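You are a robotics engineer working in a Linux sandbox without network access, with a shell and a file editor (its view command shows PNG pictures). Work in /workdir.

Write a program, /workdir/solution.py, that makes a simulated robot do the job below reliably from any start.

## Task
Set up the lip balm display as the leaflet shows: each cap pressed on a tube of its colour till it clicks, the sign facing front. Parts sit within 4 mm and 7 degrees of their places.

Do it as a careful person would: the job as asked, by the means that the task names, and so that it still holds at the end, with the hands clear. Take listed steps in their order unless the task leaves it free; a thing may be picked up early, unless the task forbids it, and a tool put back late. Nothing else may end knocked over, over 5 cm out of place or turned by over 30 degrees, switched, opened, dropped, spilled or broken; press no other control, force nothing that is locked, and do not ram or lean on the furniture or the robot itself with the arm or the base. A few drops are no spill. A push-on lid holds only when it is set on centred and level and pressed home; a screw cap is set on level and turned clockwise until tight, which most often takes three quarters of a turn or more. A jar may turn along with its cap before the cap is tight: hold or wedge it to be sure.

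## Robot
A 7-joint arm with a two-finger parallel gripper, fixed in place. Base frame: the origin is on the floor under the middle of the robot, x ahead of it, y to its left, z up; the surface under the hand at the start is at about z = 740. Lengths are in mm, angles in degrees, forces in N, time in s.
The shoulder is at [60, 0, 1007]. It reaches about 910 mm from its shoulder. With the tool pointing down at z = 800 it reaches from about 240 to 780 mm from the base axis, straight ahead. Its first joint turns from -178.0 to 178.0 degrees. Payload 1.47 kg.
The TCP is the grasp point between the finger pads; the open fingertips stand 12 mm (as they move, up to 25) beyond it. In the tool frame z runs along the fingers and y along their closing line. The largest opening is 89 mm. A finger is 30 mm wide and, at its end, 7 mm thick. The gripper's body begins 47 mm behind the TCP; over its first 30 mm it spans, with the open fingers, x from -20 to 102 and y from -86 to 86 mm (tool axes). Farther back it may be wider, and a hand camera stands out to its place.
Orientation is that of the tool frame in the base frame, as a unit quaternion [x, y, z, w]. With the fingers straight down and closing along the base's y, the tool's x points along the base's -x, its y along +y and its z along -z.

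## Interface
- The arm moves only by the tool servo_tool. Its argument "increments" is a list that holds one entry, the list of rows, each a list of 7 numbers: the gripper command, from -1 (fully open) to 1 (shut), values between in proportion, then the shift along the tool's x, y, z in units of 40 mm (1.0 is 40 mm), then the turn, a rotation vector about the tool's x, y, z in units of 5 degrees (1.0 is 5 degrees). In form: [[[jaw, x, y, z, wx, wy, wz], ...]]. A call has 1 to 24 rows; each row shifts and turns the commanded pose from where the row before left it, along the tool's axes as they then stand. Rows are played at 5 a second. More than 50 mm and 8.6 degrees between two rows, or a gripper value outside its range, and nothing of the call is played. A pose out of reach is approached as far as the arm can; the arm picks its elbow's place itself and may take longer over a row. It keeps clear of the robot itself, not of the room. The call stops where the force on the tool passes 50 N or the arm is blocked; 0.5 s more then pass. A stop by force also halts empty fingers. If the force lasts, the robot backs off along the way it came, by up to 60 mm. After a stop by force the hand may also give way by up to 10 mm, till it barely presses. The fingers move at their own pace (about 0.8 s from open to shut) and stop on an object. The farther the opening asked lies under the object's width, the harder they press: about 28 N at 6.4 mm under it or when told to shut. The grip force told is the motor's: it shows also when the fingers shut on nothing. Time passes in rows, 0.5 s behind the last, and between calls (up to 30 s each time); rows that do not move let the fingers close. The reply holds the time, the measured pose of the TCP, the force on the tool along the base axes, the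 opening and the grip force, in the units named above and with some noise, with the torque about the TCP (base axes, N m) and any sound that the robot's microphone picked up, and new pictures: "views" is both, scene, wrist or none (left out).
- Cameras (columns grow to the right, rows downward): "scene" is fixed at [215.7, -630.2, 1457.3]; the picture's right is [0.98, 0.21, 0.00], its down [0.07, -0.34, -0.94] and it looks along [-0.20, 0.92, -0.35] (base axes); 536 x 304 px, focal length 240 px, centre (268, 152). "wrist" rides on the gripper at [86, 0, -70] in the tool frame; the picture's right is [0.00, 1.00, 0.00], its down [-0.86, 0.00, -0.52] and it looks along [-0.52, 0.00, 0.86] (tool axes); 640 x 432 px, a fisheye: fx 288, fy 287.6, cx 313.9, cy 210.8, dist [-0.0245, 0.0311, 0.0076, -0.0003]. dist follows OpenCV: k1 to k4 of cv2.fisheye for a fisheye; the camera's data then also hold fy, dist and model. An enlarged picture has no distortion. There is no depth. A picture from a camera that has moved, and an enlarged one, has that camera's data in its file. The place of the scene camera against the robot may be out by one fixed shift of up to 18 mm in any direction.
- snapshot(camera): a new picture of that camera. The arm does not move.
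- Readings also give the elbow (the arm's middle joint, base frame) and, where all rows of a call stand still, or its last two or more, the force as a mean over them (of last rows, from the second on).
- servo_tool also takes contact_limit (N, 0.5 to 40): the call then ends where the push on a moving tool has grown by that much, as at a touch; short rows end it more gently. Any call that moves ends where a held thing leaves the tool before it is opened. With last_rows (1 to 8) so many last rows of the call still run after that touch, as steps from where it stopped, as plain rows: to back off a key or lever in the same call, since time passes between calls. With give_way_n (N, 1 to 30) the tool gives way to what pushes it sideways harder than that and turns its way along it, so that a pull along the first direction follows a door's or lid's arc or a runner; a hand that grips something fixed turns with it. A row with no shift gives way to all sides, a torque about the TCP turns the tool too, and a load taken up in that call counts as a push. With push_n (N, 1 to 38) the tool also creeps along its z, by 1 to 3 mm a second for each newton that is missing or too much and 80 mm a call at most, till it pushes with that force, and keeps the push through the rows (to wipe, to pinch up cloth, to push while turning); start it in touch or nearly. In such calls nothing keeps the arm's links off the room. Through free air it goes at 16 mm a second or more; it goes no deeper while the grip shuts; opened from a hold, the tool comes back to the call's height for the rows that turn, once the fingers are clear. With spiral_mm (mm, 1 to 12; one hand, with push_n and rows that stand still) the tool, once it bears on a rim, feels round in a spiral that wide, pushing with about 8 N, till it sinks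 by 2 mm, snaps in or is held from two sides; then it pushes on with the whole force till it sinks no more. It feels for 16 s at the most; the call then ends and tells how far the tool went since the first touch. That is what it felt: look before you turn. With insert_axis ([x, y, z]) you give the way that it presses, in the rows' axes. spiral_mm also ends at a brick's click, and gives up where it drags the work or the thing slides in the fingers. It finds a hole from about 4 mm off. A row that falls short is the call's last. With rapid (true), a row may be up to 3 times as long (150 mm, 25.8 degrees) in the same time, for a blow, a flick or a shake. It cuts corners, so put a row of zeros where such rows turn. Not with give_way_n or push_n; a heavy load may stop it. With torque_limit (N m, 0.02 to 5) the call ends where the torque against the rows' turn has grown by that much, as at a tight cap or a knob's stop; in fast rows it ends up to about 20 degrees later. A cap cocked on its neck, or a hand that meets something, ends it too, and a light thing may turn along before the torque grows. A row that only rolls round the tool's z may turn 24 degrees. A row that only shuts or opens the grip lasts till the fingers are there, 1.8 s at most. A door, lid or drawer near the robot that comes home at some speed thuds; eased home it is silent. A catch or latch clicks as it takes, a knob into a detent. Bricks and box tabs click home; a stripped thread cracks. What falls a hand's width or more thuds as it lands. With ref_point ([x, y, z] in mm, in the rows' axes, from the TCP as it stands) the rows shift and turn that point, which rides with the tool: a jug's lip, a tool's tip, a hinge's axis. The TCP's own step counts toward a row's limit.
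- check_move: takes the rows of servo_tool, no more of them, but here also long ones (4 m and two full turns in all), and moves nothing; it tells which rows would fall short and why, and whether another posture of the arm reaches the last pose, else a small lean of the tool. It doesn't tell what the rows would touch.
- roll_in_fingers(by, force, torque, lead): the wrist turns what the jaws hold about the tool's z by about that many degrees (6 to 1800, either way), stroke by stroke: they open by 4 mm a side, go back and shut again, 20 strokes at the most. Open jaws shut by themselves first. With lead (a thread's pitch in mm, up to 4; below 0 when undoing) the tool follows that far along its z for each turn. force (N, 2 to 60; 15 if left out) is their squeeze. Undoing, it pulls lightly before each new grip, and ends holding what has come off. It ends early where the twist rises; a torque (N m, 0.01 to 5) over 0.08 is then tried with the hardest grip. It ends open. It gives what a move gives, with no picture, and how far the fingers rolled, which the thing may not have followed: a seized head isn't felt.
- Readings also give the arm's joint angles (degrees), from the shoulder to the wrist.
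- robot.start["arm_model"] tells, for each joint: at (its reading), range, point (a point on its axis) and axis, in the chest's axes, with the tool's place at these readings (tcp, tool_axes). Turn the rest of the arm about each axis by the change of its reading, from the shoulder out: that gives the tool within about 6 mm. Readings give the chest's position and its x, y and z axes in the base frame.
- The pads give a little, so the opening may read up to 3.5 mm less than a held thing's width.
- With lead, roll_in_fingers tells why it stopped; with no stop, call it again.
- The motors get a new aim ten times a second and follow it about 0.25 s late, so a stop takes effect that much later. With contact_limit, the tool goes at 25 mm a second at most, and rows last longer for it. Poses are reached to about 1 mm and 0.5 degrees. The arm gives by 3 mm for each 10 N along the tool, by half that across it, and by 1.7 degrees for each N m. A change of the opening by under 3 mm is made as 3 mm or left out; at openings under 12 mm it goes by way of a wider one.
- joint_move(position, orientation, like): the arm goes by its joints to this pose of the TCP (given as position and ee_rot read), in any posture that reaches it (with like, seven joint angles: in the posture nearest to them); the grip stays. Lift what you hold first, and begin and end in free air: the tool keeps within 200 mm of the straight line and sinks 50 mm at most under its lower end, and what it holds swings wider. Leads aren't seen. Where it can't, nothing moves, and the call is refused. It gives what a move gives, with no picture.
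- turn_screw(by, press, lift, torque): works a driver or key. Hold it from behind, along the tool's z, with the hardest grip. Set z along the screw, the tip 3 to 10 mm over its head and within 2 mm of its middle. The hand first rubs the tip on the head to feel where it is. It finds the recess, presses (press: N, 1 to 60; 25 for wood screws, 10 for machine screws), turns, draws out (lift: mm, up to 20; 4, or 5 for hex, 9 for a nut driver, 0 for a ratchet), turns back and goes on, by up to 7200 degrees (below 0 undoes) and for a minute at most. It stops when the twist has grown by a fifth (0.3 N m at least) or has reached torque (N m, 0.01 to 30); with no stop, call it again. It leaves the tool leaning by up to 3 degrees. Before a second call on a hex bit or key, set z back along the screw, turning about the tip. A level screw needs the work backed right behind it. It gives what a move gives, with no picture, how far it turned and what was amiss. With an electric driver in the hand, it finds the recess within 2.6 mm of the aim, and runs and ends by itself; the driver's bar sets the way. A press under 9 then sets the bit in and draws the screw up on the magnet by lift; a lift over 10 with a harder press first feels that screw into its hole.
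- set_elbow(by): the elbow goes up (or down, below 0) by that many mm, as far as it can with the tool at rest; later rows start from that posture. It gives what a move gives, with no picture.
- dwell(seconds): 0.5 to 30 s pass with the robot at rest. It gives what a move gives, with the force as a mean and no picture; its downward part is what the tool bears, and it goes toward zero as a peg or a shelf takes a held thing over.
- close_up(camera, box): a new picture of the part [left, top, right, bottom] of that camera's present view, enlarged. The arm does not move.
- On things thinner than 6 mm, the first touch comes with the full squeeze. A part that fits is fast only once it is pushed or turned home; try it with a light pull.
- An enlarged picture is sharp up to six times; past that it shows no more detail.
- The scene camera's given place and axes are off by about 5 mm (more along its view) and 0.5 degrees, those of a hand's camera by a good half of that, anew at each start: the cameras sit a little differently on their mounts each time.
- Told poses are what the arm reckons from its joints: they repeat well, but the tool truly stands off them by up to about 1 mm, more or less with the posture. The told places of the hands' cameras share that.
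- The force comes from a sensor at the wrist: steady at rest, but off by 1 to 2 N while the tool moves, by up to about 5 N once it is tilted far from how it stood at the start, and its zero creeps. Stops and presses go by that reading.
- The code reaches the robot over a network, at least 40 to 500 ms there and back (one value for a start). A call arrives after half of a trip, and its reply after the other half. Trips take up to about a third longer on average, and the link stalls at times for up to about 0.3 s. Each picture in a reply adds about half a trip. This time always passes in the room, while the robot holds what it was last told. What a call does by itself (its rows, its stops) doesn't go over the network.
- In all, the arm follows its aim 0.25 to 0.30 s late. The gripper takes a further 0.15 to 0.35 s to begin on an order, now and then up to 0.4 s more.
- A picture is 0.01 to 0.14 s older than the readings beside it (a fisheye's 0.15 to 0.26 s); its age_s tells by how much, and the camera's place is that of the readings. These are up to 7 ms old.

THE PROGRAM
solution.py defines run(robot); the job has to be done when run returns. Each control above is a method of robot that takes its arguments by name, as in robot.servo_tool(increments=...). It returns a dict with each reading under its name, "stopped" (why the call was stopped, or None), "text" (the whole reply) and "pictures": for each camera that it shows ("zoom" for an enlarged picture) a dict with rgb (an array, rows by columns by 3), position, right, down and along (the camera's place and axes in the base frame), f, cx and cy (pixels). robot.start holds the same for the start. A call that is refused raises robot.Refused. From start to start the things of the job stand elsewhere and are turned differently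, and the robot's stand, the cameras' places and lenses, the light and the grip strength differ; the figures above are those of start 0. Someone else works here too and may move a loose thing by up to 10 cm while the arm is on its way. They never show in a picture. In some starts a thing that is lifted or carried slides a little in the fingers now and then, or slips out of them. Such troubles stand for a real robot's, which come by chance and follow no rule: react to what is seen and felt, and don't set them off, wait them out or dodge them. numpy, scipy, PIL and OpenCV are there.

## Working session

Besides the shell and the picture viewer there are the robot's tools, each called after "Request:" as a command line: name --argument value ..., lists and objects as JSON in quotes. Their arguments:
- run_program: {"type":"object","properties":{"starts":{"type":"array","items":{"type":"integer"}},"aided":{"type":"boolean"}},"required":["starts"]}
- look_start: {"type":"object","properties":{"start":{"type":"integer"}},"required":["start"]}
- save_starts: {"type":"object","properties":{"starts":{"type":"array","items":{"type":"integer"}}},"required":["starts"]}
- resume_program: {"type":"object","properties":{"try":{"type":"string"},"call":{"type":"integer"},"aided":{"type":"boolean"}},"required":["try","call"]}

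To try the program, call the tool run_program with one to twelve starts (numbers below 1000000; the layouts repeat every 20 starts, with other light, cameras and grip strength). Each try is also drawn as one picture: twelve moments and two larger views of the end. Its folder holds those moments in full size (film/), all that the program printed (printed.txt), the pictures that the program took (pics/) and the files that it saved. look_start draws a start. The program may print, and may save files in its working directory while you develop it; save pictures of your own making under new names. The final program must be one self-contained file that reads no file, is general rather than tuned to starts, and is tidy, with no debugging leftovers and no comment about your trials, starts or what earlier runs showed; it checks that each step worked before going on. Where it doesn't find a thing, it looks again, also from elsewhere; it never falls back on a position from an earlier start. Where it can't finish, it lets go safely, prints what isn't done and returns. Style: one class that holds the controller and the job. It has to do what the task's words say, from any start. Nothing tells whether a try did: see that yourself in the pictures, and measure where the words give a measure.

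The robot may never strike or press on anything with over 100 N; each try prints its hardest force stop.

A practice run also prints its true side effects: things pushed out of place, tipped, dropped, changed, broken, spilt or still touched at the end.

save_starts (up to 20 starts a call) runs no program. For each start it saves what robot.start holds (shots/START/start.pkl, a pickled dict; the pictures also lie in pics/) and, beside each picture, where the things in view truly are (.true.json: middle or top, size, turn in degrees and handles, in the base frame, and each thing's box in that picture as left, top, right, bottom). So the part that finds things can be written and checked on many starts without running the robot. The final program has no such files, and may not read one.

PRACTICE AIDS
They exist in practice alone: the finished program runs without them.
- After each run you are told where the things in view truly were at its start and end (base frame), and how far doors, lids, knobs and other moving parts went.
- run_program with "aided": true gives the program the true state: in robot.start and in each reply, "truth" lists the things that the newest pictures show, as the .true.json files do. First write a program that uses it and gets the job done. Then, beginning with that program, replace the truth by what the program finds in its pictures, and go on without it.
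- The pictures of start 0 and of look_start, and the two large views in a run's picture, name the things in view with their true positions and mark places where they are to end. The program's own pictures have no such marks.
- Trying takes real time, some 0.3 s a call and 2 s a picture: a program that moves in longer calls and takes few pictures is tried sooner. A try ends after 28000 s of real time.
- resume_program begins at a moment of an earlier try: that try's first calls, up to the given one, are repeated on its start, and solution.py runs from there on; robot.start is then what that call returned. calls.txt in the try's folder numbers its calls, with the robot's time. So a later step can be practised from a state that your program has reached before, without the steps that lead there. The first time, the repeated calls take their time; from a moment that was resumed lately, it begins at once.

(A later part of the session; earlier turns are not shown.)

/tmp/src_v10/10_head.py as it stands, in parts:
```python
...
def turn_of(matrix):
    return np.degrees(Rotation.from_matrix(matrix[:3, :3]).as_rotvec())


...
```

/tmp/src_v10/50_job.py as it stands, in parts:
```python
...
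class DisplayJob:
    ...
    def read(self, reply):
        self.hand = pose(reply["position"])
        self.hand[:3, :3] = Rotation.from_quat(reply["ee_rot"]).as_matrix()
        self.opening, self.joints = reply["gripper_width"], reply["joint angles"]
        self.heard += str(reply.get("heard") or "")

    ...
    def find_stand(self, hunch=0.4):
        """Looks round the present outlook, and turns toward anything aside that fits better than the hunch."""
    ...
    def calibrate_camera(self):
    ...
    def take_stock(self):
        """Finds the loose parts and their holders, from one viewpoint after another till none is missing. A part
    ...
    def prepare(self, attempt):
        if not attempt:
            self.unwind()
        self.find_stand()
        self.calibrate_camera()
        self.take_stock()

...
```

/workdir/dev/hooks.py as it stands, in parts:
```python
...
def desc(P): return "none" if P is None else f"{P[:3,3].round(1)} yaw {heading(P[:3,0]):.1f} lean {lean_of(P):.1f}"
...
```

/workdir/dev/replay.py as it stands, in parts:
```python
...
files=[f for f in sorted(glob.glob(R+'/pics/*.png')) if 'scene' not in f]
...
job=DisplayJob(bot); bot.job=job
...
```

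Request:
run_program --starts '[168,169,170,171,172,173,174,175,176,177,178,179]'

```text
start 168: the program ran to its end; ended at 679 s after 350 calls; force stops 0; side effects: none; picture: runs/083_start168/film.png
truly, at the start (base frame, mm): display stand middle [420.0, 242.0, 766.0], turned -108.0 degrees; mint lip balm middle [307.0, 390.0, 776.0], turned -79.0 degrees; rose lip balm middle [247.0, 358.0, 776.0], turned -54.0 degrees; honey lip balm middle [279.0, 452.0, 776.0], turned -29.0 degrees; mint lip balm middle [290.0, 343.0, 776.0], turned -4.0 degrees; rose lip balm middle [323.0, 438.0, 776.0], turned 21.0 degrees; honey lip balm middle [263.0, 405.0, 776.0], turned 46.0 degrees; sign post middle [620.0, 205.0, 806.0], turned -46.0 degrees; sign post middle [661.0, 162.0, 806.0], turned -136.0 degrees; display sign middle [667.0, 209.0, 781.0], turned -46.0 degrees; balm cap middle [477.0, 82.0, 757.0], turned 138.0 degrees; balm cap middle [578.0, 126.0, 757.0], turned 138.0 degrees; balm cap middle [544.0, 89.0, 757.0], turned 138.0 degrees; balm cap middle [544.0, 157.0, 757.0], turned 138.0 degrees; balm cap middle [510.0, 120.0, 757.0], turned 138.0 degrees; balm cap middle [511.0, 52.0, 757.0], turned 138.0 degrees
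truly, at the end (base frame, mm): display stand middle [420.0, 242.0, 766.0], turned -108.0 degrees; mint lip balm middle [391.0, 298.0, 781.0], turned -157.0 degrees; rose lip balm middle [422.0, 242.0, 803.0], turned -55.0 degrees; honey lip balm middle [364.0, 212.0, 781.0], turned 71.0 degrees; mint lip balm middle [436.0, 284.0, 803.0], turned 43.0 degrees; rose lip balm middle [377.0, 255.0, 781.0], turned -13.0 degrees; honey lip balm middle [409.0, 199.0, 803.0], turned 119.0 degrees; sign post middle [488.0, 292.0, 824.0], turned -108.0 degrees; sign post middle [447.0, 162.0, 825.0], turned 72.0 degrees; display sign middle [468.0, 227.0, 875.0], turned -108.0 degrees; balm cap middle [436.0, 284.0, 830.0], turned 166.0 degrees; balm cap middle [377.0, 255.0, 808.0], turned 170.0 degrees; balm cap middle [364.0, 212.0, 808.0], turned 109.0 degrees; balm cap middle [391.0, 298.0, 808.0], turned 170.0 degrees; balm cap middle [422.0, 242.0, 830.0], turned -174.0 degrees; balm cap middle [409.0, 199.0, 830.0], turned -171.0 degrees
The display is set up.

start 169: the program ran to its end; ended at 675 s after 386 calls; force stops 0; side effects: none; picture: runs/083_start169/film.png
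truly, at the start (base frame, mm): display stand middle [498.0, 237.0, 766.0], turned 60.0 degrees; mint lip balm middle [334.0, 361.0, 776.0], turned -113.0 degrees; rose lip balm middle [266.0, 368.0, 776.0], turned -88.0 degrees; honey lip balm middle [347.0, 428.0, 776.0], turned -63.0 degrees; mint lip balm middle [294.0, 331.0, 776.0], turned -38.0 degrees; rose lip balm middle [374.0, 391.0, 776.0], turned -13.0 degrees; honey lip balm middle [307.0, 398.0, 776.0], turned 12.0 degrees; sign post middle [685.0, 136.0, 806.0], turned -47.0 degrees; sign post middle [726.0, 92.0, 806.0], turned -137.0 degrees; display sign middle [732.0, 139.0, 781.0], turned -47.0 degrees; balm cap middle [509.0, 17.0, 757.0], turned 129.0 degrees; balm cap middle [616.0, 44.0, 757.0], turned 129.0 degrees; balm cap middle [577.0, 13.0, 757.0], turned 129.0 degrees; balm cap middle [587.0, 80.0, 757.0], turned 129.0 degrees; balm cap middle [548.0, 48.0, 757.0], turned 129.0 degrees; balm cap middle [538.0, -19.0, 757.0], turned 129.0 degrees
truly, at the end (base frame, mm): display stand middle [498.0, 237.0, 766.0], turned 60.0 degrees; mint lip balm middle [514.0, 175.0, 781.0], turned 168.0 degrees; rose lip balm middle [497.0, 238.0, 803.0], turned -108.0 degrees; honey lip balm middle [560.0, 253.0, 781.0], turned -145.0 degrees; mint lip balm middle [474.0, 199.0, 803.0], turned -96.0 degrees; honey lip balm middle [519.0, 277.0, 803.0], turned -64.0 degrees; sign post middle [421.0, 202.0, 824.0], turned 60.0 degrees; sign post middle [489.0, 320.0, 824.0], turned -120.0 degrees; display sign middle [455.0, 262.0, 875.0], turned 60.0 degrees; balm cap middle [474.0, 199.0, 830.0], turned -160.0 degrees; balm cap middle [537.0, 214.0, 808.0], turned 135.0 degrees; balm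 cap middle [560.0, 253.0, 808.0], turned 91.0 degrees; balm cap middle [514.0, 175.0, 808.0], turned 133.0 degrees; balm cap middle [497.0, 238.0, 830.0], turned -176.0 degrees; balm cap middle [519.0, 277.0, 830.0], turned 165.0 degrees; pouring block middle [321.0, 380.0, 750.0], turned -54.0 degrees
The display is set up.

start 170: the program ran to its end; ended at 690 s after 351 calls; force stops 0; side effects: none; picture: runs/083_start170/film.png
truly, at the start (base frame, mm): display stand middle [358.0, 246.0, 766.0], turned 81.0 degrees; mint lip balm middle [297.0, 467.0, 776.0], turned -91.0 degrees; rose lip balm middle [232.0, 447.0, 776.0], turned -66.0 degrees; honey lip balm middle [283.0, 534.0, 776.0], turned -41.0 degrees; mint lip balm middle [272.0, 424.0, 776.0], turned -16.0 degrees; rose lip balm middle [322.0, 510.0, 776.0], turned 9.0 degrees; honey lip balm middle [257.0, 490.0, 776.0], turned 34.0 degrees; sign post middle [640.0, 245.0, 806.0], turned -44.0 degrees; sign post middle [684.0, 204.0, 806.0], turned -134.0 degrees; display sign middle [687.0, 251.0, 781.0], turned -44.0 degrees; balm cap middle [498.0, 124.0, 757.0], turned -165.0 degrees; balm cap middle [596.0, 99.0, 757.0], turned 110.0 degrees; balm cap middle [549.0, 82.0, 757.0], turned 110.0 degrees; balm cap middle [580.0, 142.0, 757.0], turned 110.0 degrees; balm cap middle [533.0, 125.0, 757.0], turned 110.0 degrees; balm cap middle [502.0, 65.0, 757.0], turned 110.0 degrees
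truly, at the end (base frame, mm): display stand middle [358.0, 246.0, 766.0], turned 81.0 degrees; mint lip balm middle [396.0, 195.0, 781.0], turned -156.0 degrees; rose lip balm middle [356.0, 247.0, 803.0], turned -70.0 degrees; honey lip balm middle [410.0, 284.0, 781.0], turned -124.0 degrees; mint lip balm middle [349.0, 202.0, 803.0], turned 47.0 degrees; honey lip balm middle [363.0, 291.0, 803.0], turned 122.0 degrees; sign post middle [298.0, 187.0, 824.0], turned 81.0 degrees; sign post middle [319.0, 321.0, 824.0], turned -98.0 degrees; display sign middle [309.0, 254.0, 875.0], turned 81.0 degrees; balm cap middle [349.0, 202.0, 830.0], turned -112.0 degrees; balm cap middle [403.0, 239.0, 808.0], turned 92.0 degrees; balm cap middle [410.0, 284.0, 808.0], turned 93.0 degrees; balm cap middle [396.0, 195.0, 808.0], turned 124.0 degrees; balm cap middle [356.0, 247.0, 830.0], turned 166.0 degrees; balm cap middle [363.0, 291.0, 830.0], turned 166.0 degrees; pouring block middle [277.0, 479.0, 750.0], turned -31.0 degrees
The display is set up.

start 171: the program ran to its end; ended at 651 s after 358 calls; force stops 0; side effects: none; picture: runs/083_start171/film.png
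truly, at the start (base frame, mm): display stand middle [483.0, -173.0, 766.0], turned 104.0 degrees; mint lip balm middle [368.0, -19.0, 776.0], turned -146.0 degrees; rose lip balm middle [315.0, 23.0, 776.0], turned -121.0 degrees; honey lip balm middle [415.0, 30.0, 776.0], turned -96.0 degrees; mint lip balm middle [318.0, -23.0, 776.0], turned -71.0 degrees; rose lip balm middle [418.0, -16.0, 776.0], turned -46.0 degrees; honey lip balm middle [365.0, 27.0, 776.0], turned -21.0 degrees; sign post middle [558.0, -376.0, 806.0], turned -91.0 degrees; sign post middle [557.0, -436.0, 806.0], turned 179.0 degrees; display sign middle [594.0, -406.0, 781.0], turned -91.0 degrees; balm cap middle [285.0, -388.0, 757.0], turned 29.0 degrees; balm cap middle [399.0, -385.0, 757.0], turned 108.0 degrees; balm cap middle [351.0, -401.0, 757.0], turned 108.0 degrees; balm cap middle [385.0, -342.0, 757.0], turned 108.0 degrees; balm cap middle [337.0, -357.0, 757.0], turned 108.0 degrees; balm cap middle [303.0, -416.0, 757.0], turned 108.0 degrees
truly, at the end (base frame, mm): display stand middle [483.0, -173.0, 766.0], turned 104.0 degrees; mint lip balm middle [538.0, -205.0, 781.0], turned -135.0 degrees; rose lip balm middle [481.0, -173.0, 803.0], turned 177.0 degrees; honey lip balm middle [515.0, -118.0, 781.0], turned -81.0 degrees; mint lip balm middle [492.0, -217.0, 803.0], turned -14.0 degrees; honey lip balm middle [470.0, -130.0, 803.0], turned -170.0 degrees; sign post middle [451.0, -251.0, 824.0], turned 104.0 degrees; sign post middle [418.0, -119.0, 824.0], turned -76.0 degrees; display sign middle [435.0, -185.0, 875.0], turned 104.0 degrees; balm cap middle [492.0, -217.0, 830.0], turned 47.0 degrees; balm cap middle [527.0, -161.0, 808.0], turned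 169.0 degrees; balm cap middle [515.0, -118.0, 808.0], turned -177.0 degrees; balm cap middle [538.0, -205.0, 808.0], turned 168.0 degrees; balm cap middle [481.0, -173.0, 830.0], turned 97.0 degrees; balm cap middle [470.0, -130.0, 830.0], turned 110.0 degrees; pouring block middle [366.0, 4.0, 750.0], turned -86.0 degrees
The display is set up.

start 172: the program ran to its end; ended at 688 s after 350 calls; force stops 0; side effects: none; picture: runs/083_start172/film.png
truly, at the start (base frame, mm): display stand middle [400.0, 279.0, 766.0], turned -173.0 degrees; mint lip balm middle [304.0, 463.0, 776.0], turned -116.0 degrees; rose lip balm middle [237.0, 474.0, 776.0], turned -91.0 degrees; honey lip balm middle [320.0, 529.0, 776.0], turned -66.0 degrees; mint lip balm middle [263.0, 436.0, 776.0], turned -41.0 degrees; rose lip balm middle [346.0, 491.0, 776.0], turned -16.0 degrees; honey lip balm middle [279.0, 502.0, 776.0], turned 9.0 degrees; sign post middle [593.0, 340.0, 806.0], turned -50.0 degrees; sign post middle [632.0, 294.0, 806.0], turned -140.0 degrees; display sign middle [640.0, 340.0, 781.0], turned -50.0 degrees; balm cap middle [476.0, 118.0, 757.0], turned 127.0 degrees; balm cap middle [583.0, 141.0, 757.0], turned 127.0 degrees; balm cap middle [543.0, 111.0, 757.0], turned 127.0 degrees; balm cap middle [556.0, 178.0, 757.0], turned 127.0 degrees; balm cap middle [516.0, 148.0, 757.0], turned 127.0 degrees; balm cap middle [503.0, 81.0, 757.0], turned 127.0 degrees
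truly, at the end (base frame, mm): display stand middle [400.0, 279.0, 766.0], turned -173.0 degrees; mint lip balm middle [439.0, 329.0, 781.0], turned -79.0 degrees; rose lip balm middle [400.0, 277.0, 803.0], turned -129.0 degrees; honey lip balm middle [350.0, 319.0, 781.0], turned -26.0 degrees; mint lip balm middle [445.0, 282.0, 803.0], turned -123.0 degrees; honey lip balm middle [356.0, 272.0, 803.0], turned -85.0 degrees; sign post middle [474.0, 237.0, 824.0], turned -174.0 degrees; sign post middle [338.0, 222.0, 824.0], turned 7.0 degrees; display sign middle [406.0, 230.0, 875.0], turned -173.0 degrees; balm cap middle [445.0, 282.0, 830.0], turned 133.0 degrees; balm cap middle [395.0, 324.0, 808.0], turned -151.0 degrees; balm cap middle [350.0, 319.0, 808.0], turned -147.0 degrees; balm cap middle [439.0, 329.0, 808.0], turned -157.0 degrees; balm cap middle [400.0, 277.0, 830.0], turned 136.0 degrees; balm cap middle [356.0, 272.0, 830.0], turned 136.0 degrees; cap board middle [529.0, 130.0, 746.0], turned -53.0 degrees
The display is set up.

start 173: the program ran to its end; ended at 685 s after 357 calls; force stops 0; side effects: none; picture: runs/083_start173/film.png
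truly, at the start (base frame, mm): display stand middle [491.0, -98.0, 766.0], turned 167.0 degrees; mint lip balm middle [538.0, 86.0, 776.0], turned -127.0 degrees; rose lip balm middle [474.0, 109.0, 776.0], turned -102.0 degrees; honey lip balm middle [565.0, 148.0, 776.0], turned -77.0 degrees; mint lip balm middle [492.0, 66.0, 776.0], turned -52.0 degrees; rose lip balm middle [584.0, 106.0, 776.0], turned -27.0 degrees; honey lip balm middle [520.0, 128.0, 776.0], turned -2.0 degrees; sign post middle [514.0, -269.0, 806.0], turned -81.0 degrees; sign post middle [524.0, -328.0, 806.0], turned -171.0 degrees; display sign middle [555.0, -293.0, 781.0], turned -81.0 degrees; balm cap middle [312.0, -264.0, 757.0], turned 88.0 degrees; balm cap middle [411.0, -313.0, 757.0], turned 88.0 degrees; balm cap middle [361.0, -312.0, 757.0], turned 88.0 degrees; balm cap middle [430.0, -253.0, 757.0], turned 28.0 degrees; balm cap middle [362.0, -266.0, 757.0], turned 88.0 degrees; balm cap middle [311.0, -310.0, 757.0], turned 88.0 degrees
truly, at the end (base frame, mm): display stand middle [491.0, -98.0, 766.0], turned 167.0 degrees; mint lip balm middle [545.0, -65.0, 781.0], turned 127.0 degrees; rose lip balm middle [491.0, -100.0, 803.0], turned -130.0 degrees; honey lip balm middle [457.0, -44.0, 781.0], turned -12.0 degrees; mint lip balm middle [534.0, -110.0, 803.0], turned 5.0 degrees; rose lip balm middle [501.0, -54.0, 781.0], turned 95.0 degrees; honey lip balm middle [447.0, -89.0, 803.0], turned 56.0 degrees; sign post middle [546.0, -162.0, 824.0], turned 166.0 degrees; sign post middle [413.0, -131.0, 824.0], turned -13.0 degrees; display sign middle [480.0, -147.0, 875.0], turned 167.0 degrees; balm cap middle [534.0, -110.0, 830.0], turned 121.0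 degrees; balm cap middle [501.0, -54.0, 808.0], turned -134.0 degrees; balm cap middle [457.0, -44.0, 808.0], turned -144.0 degrees; balm cap middle [545.0, -65.0, 808.0], turned 24.0 degrees; balm cap middle [491.0, -100.0, 830.0], turned 108.0 degrees; balm cap middle [447.0, -89.0, 830.0], turned 126.0 degrees
The display is set up.

start 174: the program ran to its end; ended at 733 s after 350 calls; force stops 0; side effects: none; picture: runs/083_start174/film.png
truly, at the start (base frame, mm): display stand middle [460.0, 266.0, 766.0], turned -178.0 degrees; mint lip balm middle [271.0, 321.0, 776.0], turned -123.0 degrees; rose lip balm middle [205.0, 340.0, 776.0], turned -98.0 degrees; honey lip balm middle [294.0, 385.0, 776.0], turned -73.0 degrees; mint lip balm middle [226.0, 299.0, 776.0], turned -48.0 degrees; rose lip balm middle [315.0, 344.0, 776.0], turned -23.0 degrees; honey lip balm middle [250.0, 362.0, 776.0], turned 2.0 degrees; sign post middle [643.0, 176.0, 806.0], turned -55.0 degrees; sign post middle [677.0, 126.0, 806.0], turned -145.0 degrees; display sign middle [690.0, 172.0, 781.0], turned -55.0 degrees; balm cap middle [491.0, 7.0, 757.0], turned 152.0 degrees; balm cap middle [579.0, 73.0, 757.0], turned 152.0 degrees; balm cap middle [555.0, 29.0, 757.0], turned 152.0 degrees; balm cap middle [551.0, 84.0, 757.0], turned -25.0 degrees; balm cap middle [515.0, 51.0, 757.0], turned 152.0 degrees; balm cap middle [531.0, -15.0, 757.0], turned 152.0 degrees
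truly, at the end (base frame, mm): display stand middle [460.0, 266.0, 766.0], turned -178.0 degrees; mint lip balm middle [504.0, 312.0, 781.0], turned -78.0 degrees; rose lip balm middle [460.0, 264.0, 803.0], turned -138.0 degrees; honey lip balm middle [414.0, 309.0, 781.0], turned -37.0 degrees; mint lip balm middle [506.0, 265.0, 803.0], turned -120.0 degrees; honey lip balm middle [416.0, 262.0, 803.0], turned -97.0 degrees; sign post middle [530.0, 218.0, 824.0], turned -178.0 degrees; sign post middle [394.0, 213.0, 824.0], turned 2.0 degrees; display sign middle [463.0, 215.0, 875.0], turned -178.0 degrees; balm cap middle [506.0, 265.0, 830.0], turned -175.0 degrees; balm cap middle [459.0, 311.0, 808.0], turned -95.0 degrees; balm cap middle [414.0, 309.0, 808.0], turned -125.0 degrees; balm cap middle [504.0, 312.0, 808.0], turned 74.0 degrees; balm cap middle [460.0, 264.0, 830.0], turned 156.0 degrees; balm cap middle [416.0, 262.0, 830.0], turned 173.0 degrees; cap board middle [535.0, 40.0, 746.0], turned -28.0 degrees
The display is set up.

start 175: the program ran to its end; ended at 626 s after 338 calls; force stops 0; side effects: none; picture: runs/083_start175/film.png
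truly, at the start (base frame, mm): display stand middle [372.0, 245.0, 766.0], turned 129.0 degrees; mint lip balm middle [281.0, 426.0, 776.0], turned -136.0 degrees; rose lip balm middle [221.0, 458.0, 776.0], turned -111.0 degrees; honey lip balm middle [318.0, 482.0, 776.0], turned -86.0 degrees; mint lip balm middle [233.0, 413.0, 776.0], turned -61.0 degrees; rose lip balm middle [329.0, 438.0, 776.0], turned -36.0 degrees; honey lip balm middle [270.0, 470.0, 776.0], turned -11.0 degrees; sign post middle [544.0, 315.0, 806.0], turned -46.0 degrees; sign post middle [586.0, 272.0, 806.0], turned -136.0 degrees; display sign middle [592.0, 319.0, 781.0], turned -46.0 degrees; balm cap middle [510.0, 103.0, 757.0], turned 20.0 degrees; balm cap middle [566.0, 107.0, 757.0], turned 143.0 degrees; balm cap middle [529.0, 135.0, 757.0], turned 143.0 degrees; balm cap middle [555.0, 72.0, 757.0], turned -125.0 degrees; pouring block middle [275.0, 448.0, 750.0], turned -76.0 degrees; oat soap middle [177.0, 622.0, 753.0], turned -53.0 degrees
truly, at the end (base frame, mm): display stand middle [372.0, 245.0, 766.0], turned 129.0 degrees; mint lip balm middle [435.0, 239.0, 781.0], turned -141.0 degrees; rose lip balm middle [370.0, 244.0, 803.0], turned -61.0 degrees; honey lip balm middle [378.0, 309.0, 781.0], turned -103.0 degrees; mint lip balm middle [399.0, 209.0, 803.0], turned -128.0 degrees; rose lip balm middle [407.0, 274.0, 781.0], turned -76.0 degrees; honey lip balm middle [342.0, 278.0, 803.0], turned -125.0 degrees; sign post middle [376.0, 161.0, 824.0], turned 129.0 degrees; sign post middle [290.0, 266.0, 824.0], turned -50.0 degrees; display sign middle [333.0, 214.0, 875.0], turned 129.0 degrees; balm cap middle [400.0, 209.0, 831.0], turned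 15.0 degrees; balm cap middle [407.0, 274.0, 808.0], turned 164.0 degrees; balm cap middle [378.0, 309.0, 808.0], turned 172.0 degrees; balm cap middle [435.0, 239.0, 808.0], turned 175.0 degrees; balm cap middle [370.0, 244.0, 830.0], turned 174.0 degrees; balm cap middle [342.0, 278.0, 830.0], turned -75.0 degrees
The display is set up.

start 176: the program ran to its end; ended at 1055 s after 575 calls; force stops 0; side effects: none; picture: runs/083_start176/film.png
truly, at the start (base frame, mm): display stand middle [465.0, 179.0, 766.0], turned -43.0 degrees; mint lip balm middle [401.0, 429.0, 776.0], turned -128.0 degrees; rose lip balm middle [337.0, 453.0, 776.0], turned -103.0 degrees; honey lip balm middle [429.0, 491.0, 776.0], turned -78.0 degrees; mint lip balm middle [354.0, 410.0, 776.0], turned -53.0 degrees; rose lip balm middle [447.0, 448.0, 776.0], turned -28.0 degrees; honey lip balm middle [383.0, 472.0, 776.0], turned -3.0 degrees; sign post middle [711.0, 211.0, 806.0], turned -51.0 degrees; sign post middle [749.0, 165.0, 806.0], turned -141.0 degrees; display sign middle [758.0, 211.0, 781.0], turned -51.0 degrees; balm cap middle [574.0, 13.0, 757.0], turned 29.0 degrees; balm cap middle [673.0, 65.0, 757.0], turned 135.0 degrees; balm cap middle [647.0, 11.0, 757.0], turned 16.0 degrees; balm cap middle [605.0, 62.0, 757.0], turned 135.0 degrees; balm cap middle [603.0, -6.0, 757.0], turned 135.0 degrees; pale rail middle [198.0, 502.0, 747.0], turned -40.0 degrees
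truly, at the end (base frame, mm): display stand middle [465.0, 179.0, 766.0], turned -43.0 degrees; mint lip balm middle [402.0, 178.0, 781.0], turned -133.0 degrees; rose lip balm middle [467.0, 181.0, 803.0], turned -161.0 degrees; mint lip balm middle [435.0, 212.0, 803.0], turned -126.0 degrees; rose lip balm middle [435.0, 146.0, 781.0], turned -55.0 degrees; honey lip balm middle [500.0, 150.0, 803.0], turned -126.0 degrees; sign post middle [450.0, 263.0, 824.0], turned -43.0 degrees; sign post middle [550.0, 169.0, 825.0], turned 137.0 degrees; display sign middle [501.0, 215.0, 875.0], turned -43.0 degrees; balm cap middle [435.0, 212.0, 830.0], turned 79.0 degrees; balm cap middle [435.0, 146.0, 808.0], turned 151.0 degrees; balm cap middle [467.0, 116.0, 808.0], turned -66.0 degrees; balm cap middle [402.0, 178.0, 808.0], turned 169.0 degrees; balm cap middle [467.0, 181.0, 830.0], turned 85.0 degrees; balm cap middle [500.0, 150.0, 830.0], turned 115.0 degrees; cap board middle [622.0, 46.0, 746.0], turned -45.0 degrees
rose cap of the back row: a move fell short (stopped in row 5: the held thing left the tool; the commanded pose is now the measured one)
rose cap of the back row: the cap is not where it was
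The display is set up.

start 177: the program ran to its end; ended at 725 s after 363 calls; force stops 0; side effects: none; picture: runs/083_start177/film.png
truly, at the start (base frame, mm): display stand middle [438.0, -84.0, 766.0], turned 108.0 degrees; mint lip balm middle [543.0, 101.0, 776.0], turned -159.0 degrees; rose lip balm middle [501.0, 155.0, 776.0], turned -134.0 degrees; honey lip balm middle [599.0, 139.0, 776.0], turned -109.0 degrees; mint lip balm middle [493.0, 109.0, 776.0], turned -84.0 degrees; rose lip balm middle [592.0, 93.0, 776.0], turned -59.0 degrees; honey lip balm middle [550.0, 147.0, 776.0], turned -34.0 degrees; sign post middle [542.0, -280.0, 806.0], turned -98.0 degrees; sign post middle [533.0, -340.0, 806.0], turned 172.0 degrees; display sign middle [574.0, -315.0, 781.0], turned -98.0 degrees; balm cap middle [313.0, -246.0, 757.0], turned 59.0 degrees; balm cap middle [407.0, -302.0, 757.0], turned 95.0 degrees; balm cap middle [358.0, -307.0, 757.0], turned 95.0 degrees; balm cap middle [395.0, -243.0, 757.0], turned 49.0 degrees; balm cap middle [353.0, -261.0, 757.0], turned 95.0 degrees; balm cap middle [308.0, -312.0, 757.0], turned 95.0 degrees
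truly, at the end (base frame, mm): display stand middle [439.0, -84.0, 766.0], turned 108.0 degrees; mint lip balm middle [495.0, -113.0, 781.0], turned -159.0 degrees; rose lip balm middle [436.0, -85.0, 803.0], turned 147.0 degrees; honey lip balm middle [468.0, -27.0, 781.0], turned -104.0 degrees; mint lip balm middle [450.0, -127.0, 803.0], turned 173.0 degrees; honey lip balm middle [423.0, -42.0, 803.0], turned -166.0 degrees; sign post middle [412.0, -164.0, 824.0], turned 108.0 degrees; sign post middle [370.0, -34.0, 824.0], turned -72.0 degrees; display sign middle [390.0, -99.0, 875.0], turned 108.0 degrees; balm cap middle [450.0, -127.0, 830.0], turned 163.0 degrees; balm cap middle [482.0, -70.0, 808.0], turned 164.0 degrees; balm cap middle [468.0, -27.0, 808.0], turned 163.0 degrees; balm cap middle [495.0, -113.0, 808.0], turned 30.0 degrees; balm cap middle [436.0, -85.0, 830.0], turned 74.0 degrees; balm cap middle [423.0, -42.0, 830.0], turned 86.0 degrees; cap board middle [355.0, -284.0, 746.0], turned -85.0 degrees
The display is set up.

start 178: the program ran to its end; ended at 1401 s after 847 calls; force stops 0; side effects: none; picture: runs/083_start178/film.png
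truly, at the start (base frame, mm): display stand middle [477.0, 216.0, 766.0], turned 75.0 degrees; mint lip balm middle [452.0, 450.0, 776.0], turned -111.0 degrees; rose lip balm middle [384.0, 454.0, 776.0], turned -86.0 degrees; honey lip balm middle [462.0, 517.0, 776.0], turned -61.0 degrees; mint lip balm middle [413.0, 419.0, 776.0], turned -36.0 degrees; rose lip balm middle [491.0, 482.0, 776.0], turned -11.0 degrees; honey lip balm middle [423.0, 486.0, 776.0], turned 14.0 degrees; sign post middle [714.0, 221.0, 806.0], turned -44.0 degrees; sign post middle [757.0, 179.0, 806.0], turned -134.0 degrees; display sign middle [761.0, 226.0, 781.0], turned -44.0 degrees; balm cap middle [589.0, 79.0, 757.0], turned 127.0 degrees; balm cap middle [696.0, 103.0, 757.0], turned 127.0 degrees; balm cap middle [656.0, 73.0, 757.0], turned 127.0 degrees; balm cap middle [669.0, 139.0, 757.0], turned 127.0 degrees; balm cap middle [629.0, 109.0, 757.0], turned 127.0 degrees; pale rail middle [198.0, 502.0, 747.0], turned -40.0 degrees
truly, at the end (base frame, mm): display stand middle [477.0, 216.0, 766.0], turned 75.0 degrees; rose lip balm middle [520.0, 205.0, 781.0], turned -25.0 degrees; sign post middle [411.0, 164.0, 824.0], turned 75.0 degrees; sign post middle [446.0, 295.0, 824.0], turned -104.0 degrees; display sign middle [758.0, 223.0, 812.0], turned 48.0 degrees; sign holder middle [748.0, 212.0, 749.0], turned -42.0 degrees; cap board middle [643.0, 92.0, 746.0], turned -53.0 degrees; leaflet middle [713.0, 514.0, 873.0], turned -36.0 degrees; gift soap middle [884.0, 57.0, 776.0], turned -51.0 degrees; gift soap middle [827.0, 0.0, 776.0], turned -41.0 degrees; gift soap middle [771.0, -57.0, 776.0], turned -46.0 degrees; soap sleeve middle [948.0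, -7.0, 765.0], turned -51.0 degrees; soap sleeve middle [891.0, -64.0, 765.0], turned -46.0 degrees; soap sleeve middle [834.0, -120.0, 765.0], turned -41.0 degrees; pouring block middle [437.0, 469.0, 750.0], turned -51.0 degrees
sign: no sign is in sight
sign: the sign won't go in
sign: the sign can't be set into the rack
sign: the sign won't go in
sign: the sign can't be set into the rack
sign: the sign won't go in
sign: the sign can't be gripped for its place
sign: the sign is not where it was
Not done: sign

start 179: the program ran to its end; ended at 777 s after 373 calls; force stops 0; side effects: none; picture: runs/083_start179/film.png
truly, at the start (base frame, mm): display stand middle [273.0, 434.0, 766.0], turned -87.0 degrees; mint lip balm middle [132.0, 520.0, 776.0], turned -76.0 degrees; rose lip balm middle [74.0, 485.0, 776.0], turned -51.0 degrees; honey lip balm middle [101.0, 581.0, 776.0], turned -26.0 degrees; mint lip balm middle [119.0, 472.0, 776.0], turned -1.0 degrees; rose lip balm middle [146.0, 568.0, 776.0], turned 24.0 degrees; honey lip balm middle [88.0, 533.0, 776.0], turned 49.0 degrees; sign post middle [421.0, 564.0, 806.0], turned 7.0 degrees; sign post middle [481.0, 571.0, 806.0], turned -83.0 degrees; display sign middle [447.0, 604.0, 781.0], turned 7.0 degrees; balm cap middle [418.0, 323.0, 757.0], turned -102.0 degrees; balm cap middle [468.0, 440.0, 757.0], turned -174.0 degrees; balm cap middle [473.0, 390.0, 757.0], turned -174.0 degrees; balm cap middle [422.0, 436.0, 757.0], turned -174.0 degrees; balm cap middle [427.0, 386.0, 757.0], turned -174.0 degrees; balm cap middle [478.0, 341.0, 757.0], turned -174.0 degrees
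truly, at the end (base frame, mm): display stand middle [273.0, 434.0, 766.0], turned -87.0 degrees; mint lip balm middle [225.0, 476.0, 781.0], turned -162.0 degrees; rose lip balm middle [275.0, 434.0, 803.0], turned -64.0 degrees; honey lip balm middle [230.0, 386.0, 781.0], turned 72.0 degrees; mint lip balm middle [272.0, 479.0, 803.0], turned -105.0 degrees; honey lip balm middle [277.0, 389.0, 803.0], turned -42.0 degrees; sign post middle [319.0, 505.0, 824.0], turned -87.0 degrees; sign post middle [327.0, 369.0, 824.0], turned 93.0 degrees; display sign middle [323.0, 436.0, 875.0], turned -87.0 degrees; balm cap middle [272.0, 479.0, 830.0], turned -26.0 degrees; balm cap middle [228.0, 431.0, 808.0], turned 150.0 degrees; balm cap middle [230.0, 386.0, 808.0], turned 153.0 degrees; balm cap middle [225.0, 476.0, 808.0], turned 154.0 degrees; balm cap middle [275.0, 434.0, 830.0], turned -136.0 degrees; balm cap middle [277.0, 389.0, 830.0], turned -133.0 degrees; cap board middle [450.0, 388.0, 746.0], turned 6.0 degrees
The display is set up.
```

```bash
cd /workdir && cat dev/sheet.py | head -30; cat dev/replay.py | head -70; ls runs/083_start178/pics | wc -l; ls runs/083_start178/pics | head -8; head -5 runs/083_start178/calls.txt | cut -c1-200
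```

```text
import sys,glob,cv2,numpy as np
d=glob.glob(f'runs/{sys.argv[1]}')[0]; ims=[]; size=int(sys.argv[3]) if len(sys.argv)>3 else 400
for n in sys.argv[2].split(','):
    f=glob.glob(f'{d}/pics/{int(n):03d}_*.png')[0]; im=cv2.imread(f); s=size/max(im.shape[:2])
    im=cv2.resize(im,None,fx=s,fy=s,interpolation=cv2.INTER_AREA); o=np.zeros((size,size,3),np.uint8); o[:im.shape[0],:im.shape[1]]=im[:size,:size]
    cv2.putText(o,n,(4,24),0,0.8,(255,255,255),2); ims.append(o)
k=min(len(ims),max(1500//size,1))
while len(ims)%k: ims.append(ims[0]*0)
cv2.imwrite('dev/out.png',np.vstack([np.hstack(ims[i:i+k]) for i in range(0,len(ims),k)]))
# replays prepare() from a run's own pictures: replay.py RUN
exec(open('/workdir/dev/lib.py').read())
import json
R=glob.glob(f'runs/{sys.argv[1]}')[0]
files=[f for f in sorted(glob.glob(R+'/pics/*.png')) if 'scene' not in f]
def load(f):
    pic=json.load(open(f[:-3]+'json')); pic['rgb']=cv2.imread(f)[...,::-1].copy(); return pic
def told(pic): return make_view(pic,np.eye(4),np.ones(3),np.eye(4),25,[]).told
class Bot:
    Refused=KeyError
    def __init__(s): s.i=1; s.start={'position':[0,0,0],'ee_rot':[0,1,0,0],'gripper_width':25,'joint angles':[0]*7}
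    def get(s,kind):
        while kind not in files[s.i]:
            if kind=='zoom': print('   (no close-up was taken here)'); return s.last
            print('   skip',files[s.i][-13:]); s.i+=1
        s.last=load(files[s.i]); print(files[s.i][-13:]); s.i+=1
        if hasattr(s,'job'): s.job.hand=s.job.aim=told(s.last)@inverse(EYE)
        return s.last
    def snapshot(s,camera): return {'pictures':{'wrist':s.get('wrist')}}
    def close_up(s,camera,box): return {'pictures':{'zoom':s.get('zoom')}}
p0=load(files[0]); T=told(p0); EYE=pose([86,0,-70]); EYE[:3,:3]=np.array([[0,1,0],[-.857,0,-.515],[-.515,0,.857]]).T
if len(sys.argv)>2: o=lv(sys.argv[2],10); EYE=inverse(o.hand)@o.told
bot=Bot(); H=T@inverse(EYE); bot.start.update(position=H[:3,3],ee_rot=Rotation.from_matrix(H[:3,:3]).as_quat())
job=DisplayJob(bot); bot.job=job
job.travel=lambda *a,**k:None; job.unwind=lambda:None
_r=job.recognise
def rec(view,sort,*a,**k):
    p=_r(view,sort,*a,**k)
    if p.quality>0.5 and sort.kind in ('sign',): print('     ',sort.kind,desc(p.pose),round(p.quality,2),p.at_home,astray(p),p.pose[2,0].round(3),k)
    return p
job.recognise=rec
job.prepare(1)
for p in job.loose: print(p.kind,p.colour,desc(p.pose),round(p.quality,2),p.at_home,astray(p))
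430
000_scene.json
000_scene.png
000_wrist.json
000_wrist.png
001_wrist.json
001_wrist.png
006_wrist.json
006_wrist.png
1 0.1 s snapshot
2 1.3 s servo_tool
3 4.6 s joint_move
4 6.4 s servo_tool
5 6.4 s snapshot
```

View /workdir/runs/083_start178/film.png

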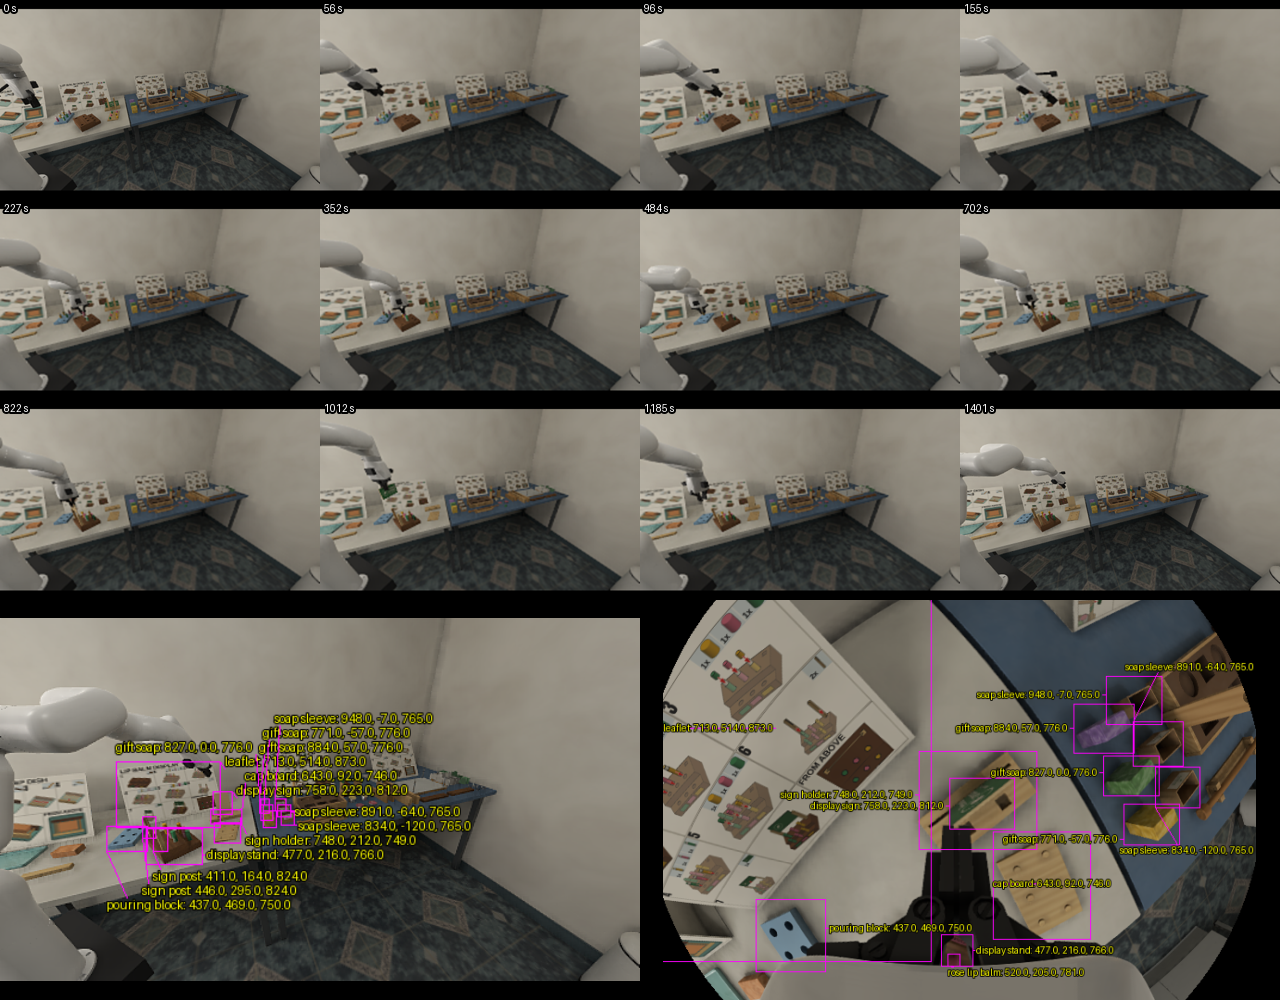

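```bash
cd /workdir && timeout 550 python dev/replay.py 083_start178 2>&1 | grep -v skip | tr '\n' ' ' | cut -c1-3000; echo; ls runs/083_start178/pics | grep png | sed 's/.png//; s/_zoom/z/; s/_wrist/w/' | tr '\n' ' '; echo; awk '$4!="servo_tool"{printf "%s:%s%s ", $1,int($2),substr($4,1,1)}' runs/083_start178/calls.txt
```

```text
001_wrist.png 006_wrist.png 008_wrist.png /011_zoom.png /017_zoom.png /022_zoom.png /027_zoom.png 031_wrist.png /032_zoom.png /033_zoom.png /034_zoom.png /035_zoom.png /036_zoom.png /038_zoom.png /039_zoom.png       sign [752.67 232.64 746.  ] yaw -41.04 lean 7.08 0.97 True False -0.0 {'fallen': False} /040_zoom.png       sign [752.33 232.69 746.  ] yaw -40.80 lean 7.29 0.94 True False -0.0 {} /041_zoom.png       sign [754.96 233.72 746.  ] yaw -40.97 lean 5.52 0.82 True False 0.0 {'fallen': False} /043_zoom.png       sign [752.48 232.67 746.  ] yaw -40.96 lean 7.16 0.91 True False -0.0 {} /044_zoom.png 046_wrist.png /047_zoom.png /048_zoom.png /050_zoom.png /051_zoom.png       sign [751.48 225.08 746.  ] yaw -41.38 lean 6.10 0.73 True False -0.0 {'fallen': False} /052_zoom.png 056_wrist.png /057_zoom.png /058_zoom.png /059_zoom.png /060_zoom.png /061_zoom.png /062_zoom.png       sign [757.96 240.64 746.  ] yaw -41.85 lean 4.46 0.91 True False 0.0 {'fallen': False} /064_zoom.png 067_wrist.png /068_zoom.png /069_zoom.png /070_zoom.png /071_zoom.png /072_zoom.png /073_zoom.png /074_zoom.png /076_zoom.png       sign [745.14 228.87 746.  ] yaw -40.10 lean 6.87 0.76 True False -0.0 {'fallen': False} /077_zoom.png       sign [748.68 229.67 746.  ] yaw -42.19 lean 4.16 0.84 True False 0.0 {} /078_zoom.png       sign [748.66 229.1  746.  ] yaw -42.52 lean 4.57 0.87 True False 0.0 {'fallen': False} /079_zoom.png       sign [748.74 229.29 746.  ] yaw -42.47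 lean 4.34 0.83 True False 0.0 {} /080_zoom.png /082_zoom.png /083_zoom.png /084_zoom.png /085_zoom.png 088_wrist.png /089_zoom.png /090_zoom.png /091_zoom.png /092_zoom.png /093_zoom.png /094_zoom.png 097_wrist.png /098_zoom.png /099_zoom.png /100_zoom.png /101_zoom.png       sign [772.53 228.33 746.  ] yaw -42.17 lean 5.00 0.8 True False 0.0 {'fallen': False} /102_zoom.png 105_wrist.png /106_zoom.png /107_zoom.png /109_zoom.png /110_zoom.png /111_zoom.png /112_zoom.png /113_zoom.png       sign [778.26 239.77 746.  ] yaw -42.91 lean 4.63 0.64 True False 0.0 {'fallen': False} /114_zoom.png       sign [883.61   1.93 746.  ] yaw -39.73 lean 0.90 0.61 True False 0.0 {'fallen': False} /116_zoom.png 119_wrist.png /120_zoom.png /121_zoom.png       sign [739.38 226.21 746.  ] yaw -41.55 lean 4.36 0.8 True False -0.0 {'fallen': False} /122_zoom.png /124_zoom.png /125_zoom.png /126_zoom.png /127_zoom.png tube mint [404.87 415.57 745.  ] yaw -0.00 lean 0.00 0.93 True False tube mint [442.2  447.66 745.  ] yaw -0.00 lean 0.00 0.93 True False tube rose [374.95 449.59 745.  ] yaw -0.03 lean 0.00 0.92 True False tube rose [479.43 479.58 745.  ] yaw -2.11 lean 0.00 0.97 True False tube honey [412.3  481.51 745.  ] yaw -3.97 lean 0.00 0.92 True False tube honey [449.46 513.34 745.  ] yaw -5.84 lean 0.00 0.97 True False cap mint [591.51  82.68 748.  ] yaw -2.76 lean 0.00 0.87 True False cap mint [668.86 145.9  748.  ] yaw -5.04 lean 0.00 0.85 True False cap rose [630.2  114.31 748.  ] yaw -4.27 lean 0.00 0.85 True False 

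000_scene 000w 001w 006w 008w 011z 017z 022z 027z 031w 032z 033z 034z 035z 036z 038z 039z 040z 041z 043z 044z 046w 047z 048z 050z 051z 052z 056w 057z 058z 059z 060z 061z 062z 064z 067w 068z 069z 070z 071z 072z 073z 074z 076z 077z 078z 079z 080z 082z 083z 084z 085z 088w 089z 090z 091z 092z 093z 094z 097w 098z 099z 100z 101z 102z 105w 106z 107z 109z 110z 111z 112z 113z 114z 116z 119w 120z 121z 122z 124z 125z 126z 127z 131z 137z 145z 151z 154z 158z 166z 171z 175z 178z 186z 192z 195z 197z 205z 211z 221z 223z 231z 236z 246z 248z 256z 261z 271z 273z 282z 287z 291z 295z 304z 309z 312z 314z 323z 328z 332z 335z 342z 348z 357z 359z 367z 372z 381z 384z 391z 396z 399z 401z 410z 417z 426z 428z 437z 455z 468z 475w 477z 479w 480z 481z 482z 483z 484z 486w 487z 489z 494z 503z 520z 587w 592w 595z 613z 680w 685w 688z 705z 772w 777z 786z 788w 789z 790z 791z 793w 794z 797w 801w 803z 805w 809w 811z 813w 817w 819z 821w 825w 827z 830w 834w 836z 838w 842w 844z 846w 850w 852z 858w 860z 862w 863z 864z 865z 868w 869z 871w 873w 875z 877w 879w 883z 885w 887w 891z 893w 895w 899z 902w 904w 908z 
1:0s 3:4j 5:6s 7:10s 9:17c 11:22j 14:25c 18:31c 22:37c 25:45s 26:45c 27:45c 28:47c 29:48c 30:51c 31:52c 32:53c 33:55c 34:56c 35:58c 36:58c 38:60s 39:60c 40:62c 41:66c 42:66c 43:71c 45:78s 46:78c 47:79c 48:80c 49:81c 50:82c 51:83c 52:86c 54:90s 55:90c 56:92c 57:93c 58:94c 59:94c 60:95c 61:96c 62:96c 63:98c 64:98c 65:100c 66:101c 67:101c 68:101c 69:103c 70:105c 72:107s 73:107c 74:108c 75:108c 76:108c 77:110c 78:110c 80:114s 81:114c 82:115c 83:119c 84:119c 85:124c 87:130s 88:130c 89:131c 90:132c 91:132c 92:133c 93:134c 94:135c 95:138c 96:140c 98:146s 99:146c 100:147c 101:155c 102:155c 103:155c 104:159c 105:161c 108:171c 110:177j 113:181c 120:194c 125:205c 128:209c 131:214c 138:227c 143:237c 146:242c 149:247c 156:260c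 161:270c 164:276c 166:280c 173:291c 178:300c 187:318c 189:322c 196:334c 201:343c 210:361c 212:365c 219:378c 224:387c 233:404c 235:407c 243:422c 248:432c 251:438c 255:445c 263:460c 268:470c 271:475c 273:478c 281:492c 286:503c 289:510c 292:517c 299:528c 304:537c 313:554c 315:557c 322:569c 327:579c 336:596c 338:600c 345:613c 350:622c 353:625c 355:627c 363:642c 370:656c 378:671c 380:672c 389:689c 406:711c 419:732c 423:738j 425:740s 427:744c 429:747s 430:751c 431:753c 432:753c 433:755c 434:756c 436:758s 437:758c 439:762c 441:768j 444:773c 452:788c 469:810c 532:892j 534:894s 537:899j 539:900s 542:907c 559:930c 622:1012j 624:1014s 627:1018j 629:1020s 632:1026c 649:1050c 712:1132j 714:1133s 719:1147c 726:1165j 728:1167c 730:1170s 731:1173c 732:1175c 733:1176c 735:1178s 736:1178c 738:1185s 740:1188j 742:1192s 744:1196c 746:1200s 748:1204j 750:1208s 752:1212c 754:1216s 756:1220j 758:1223s 760:1228c 762:1232s 764:1235j 766:1239s 768:1244c 770:1247s 772:1251j 774:1255s 776:1259c 778:1263s 780:1267j 782:1270s 784:1275c 786:1278s 788:1282j 790:1286s 792:1291c 796:1297j 798:1300s 800:1305c 802:1308s 803:1310c 804:1312c 805:1313c 807:1314s 808:1315c 810:1322s 812:1327s 814:1330c 816:1335s 818:1340s 820:1344j 822:1347c 824:1352s 826:1357s 828:1362j 830:1365c 832:1370s 834:1375s 836:1379j 838:1382c 840:1387s 842:1392s 844:1396j 846:1399c 
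```

```bash
cd /workdir && cat > dev/replay2.py <<'EOF'
import re
src=open('/workdir/dev/replay.py').read().replace("job.prepare(1)","""
_fh=job.find_holder
def fh(view,kind,known):
    had=kind in job.holders; _fh(view,kind,known)
    if not had and kind in job.holders: print('   HOLDER',kind,desc(job.holders[kind].pose))
job.find_holder=fh
job.find_stand(); job.calibrate_camera(); print('stand',desc(job.stand.pose),'mount',job.mount[:3,3].round(2),turn_of(job.mount).round(2))
job.take_stock()
""").replace("print(files[s.i][-13:]); ","")
exec(src)
EOF
timeout 550 python dev/replay2.py 083_start178 2>&1 | grep -v "skip\|no close" | cut -c1-120; timeout 550 python dev/replay2.py 082_start158 2>&1 | grep -v "skip\|no close" | cut -c1-120; python dev/sheet.py 083_start178 31,39,40,43 700
```

```text
stand [476.6 217.2 740. ] yaw 77.01 lean 0.00 mount [-4.6  -2.3  -3.82] [-0.42  0.66 -1.66]
   HOLDER block [427.86 465.89 740.  ] yaw 40.76 lean 0.00
   HOLDER board [644.66  97.41 740.  ] yaw 39.33 lean 0.00
      sign [752.67 232.64 746.  ] yaw -41.04 lean 7.08 0.97 True False -0.0 {'fallen': False}
      sign [752.33 232.69 746.  ] yaw -40.80 lean 7.29 0.94 True False -0.0 {}
      sign [754.96 233.72 746.  ] yaw -40.97 lean 5.52 0.82 True False 0.0 {'fallen': False}
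      sign [752.48 232.67 746.  ] yaw -40.96 lean 7.16 0.91 True False -0.0 {}
      sign [751.48 225.08 746.  ] yaw -41.38 lean 6.10 0.73 True False -0.0 {'fallen': False}
      sign [757.96 240.64 746.  ] yaw -41.85 lean 4.46 0.91 True False 0.0 {'fallen': False}
      sign [745.14 228.87 746.  ] yaw -40.10 lean 6.87 0.76 True False -0.0 {'fallen': False}
      sign [748.68 229.67 746.  ] yaw -42.19 lean 4.16 0.84 True False 0.0 {}
      sign [748.66 229.1  746.  ] yaw -42.52 lean 4.57 0.87 True False 0.0 {'fallen': False}
      sign [748.74 229.29 746.  ] yaw -42.47 lean 4.34 0.83 True False 0.0 {}
      sign [772.53 228.33 746.  ] yaw -42.17 lean 5.00 0.8 True False 0.0 {'fallen': False}
      sign [778.26 239.77 746.  ] yaw -42.91 lean 4.63 0.64 True False 0.0 {'fallen': False}
      sign [883.61   1.93 746.  ] yaw -39.73 lean 0.90 0.61 True False 0.0 {'fallen': False}
   HOLDER rack [717.86 201.9  740.  ] yaw 137.60 lean 0.00
      sign [739.38 226.21 746.  ] yaw -41.55 lean 4.36 0.8 True False -0.0 {'fallen': False}
tube mint [404.87 415.57 745.  ] yaw -0.00 lean 0.00 0.93 True False
tube mint [442.2  447.66 745.  ] yaw -0.00 lean 0.00 0.93 True False
tube rose [374.95 449.59 745.  ] yaw -0.03 lean 0.00 0.92 True False
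tube rose [479.43 479.58 745.  ] yaw -2.11 lean 0.00 0.97 True False
tube honey [412.3  481.51 745.  ] yaw -3.97 lean 0.00 0.92 True False
tube honey [449.46 513.34 745.  ] yaw -5.84 lean 0.00 0.97 True False
cap mint [591.51  82.68 748.  ] yaw -2.76 lean 0.00 0.87 True False
cap mint [668.86 145.9  748.  ] yaw -5.04 lean 0.00 0.85 True False
cap rose [630.2  114.31 748.  ] yaw -4.27 lean 0.00 0.85 True False
cap rose [698.01 110.   748.  ] yaw -6.35 lean 0.00 0.94 True False
cap honey [659.49  78.31 748.  ] yaw -7.11 lean 0.00 0.96 True False
cap honey [630.43  34.71 748.  ] yaw -4.72 lean 0.00 0.92 True False
post None [694.63 222.34 744.  ] yaw -43.34 lean 0.00 0.86 True False
post None [738.04 182.84 744.  ] yaw -132.76 lean 0.00 0.9 True False
stand [476.82 216.18 740.  ] yaw 75.09 lean 0.00 mount [-1.4   2.46 -7.72] [-0.17 -0.12 -0.22]
   HOLDER block [438.48 468.03 740.  ] yaw 39.20 lean 0.00
   HOLDER board [644.15  91.07 740.  ] yaw 37.64 lean 0.00
      sign [766.74 226.03 746.  ] yaw -43.51 lean 1.49 0.73 True False 0.0 {'fallen': False}
      sign [756.11 222.88 746.  ] yaw -42.22 lean 7.05 0.91 True False -0.0 {}
   HOLDER rack [747.95 211.58 740.  ] yaw 136.11 lean 0.00
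      sign [760.1  223.37 746.  ] yaw -44.11 lean 3.74 0.86 True False 0.0 {'fallen': False}
tube mint [413.86 417.97 745.  ] yaw 0.07 lean 0.00 0.84 True False
tube mint [452.65 449.56 745.  ] yaw -0.00 lean 0.00 0.87 True False
tube rose [384.8  453.63 745.  ] yaw 0.25 lean 0.00 0.92 True False
tube rose [491.44 481.13 745.  ] yaw -2.70 lean 0.00 0.91 True False
tube honey [423.63 485.11 745.  ] yaw 2.17 lean 0.00 0.91 True False
tube honey [462.33 516.72 745.  ] yaw -0.33 lean 0.00 0.94 True False
cap mint [589.48  78.02 748.  ] yaw -6.46 lean 0.00 0.83 True False
cap mint [669.32 138.61 748.  ] yaw -5.37 lean 0.00 0.85 True False
cap rose [629.38 108.38 748.  ] yaw -4.50 lean 0.00 0.9 True False
cap rose [697.19 101.9  748.  ] yaw -2.98 lean 0.00 0.98 True False
cap honey [657.23  71.62 748.  ] yaw -5.44 lean 0.00 0.88 True False
cap honey [626.45  29.29 748.  ] yaw -4.71 lean 0.00 0.88 True False
post None [757.57 177.96 744.  ] yaw -134.77 lean 0.00 0.97 True False
post None [714.19 219.59 744.  ] yaw -44.37 lean 0.00 0.88 True False
sign None [760.1  223.37 746.  ] yaw -44.11 lean 3.74 0.86 True False
```

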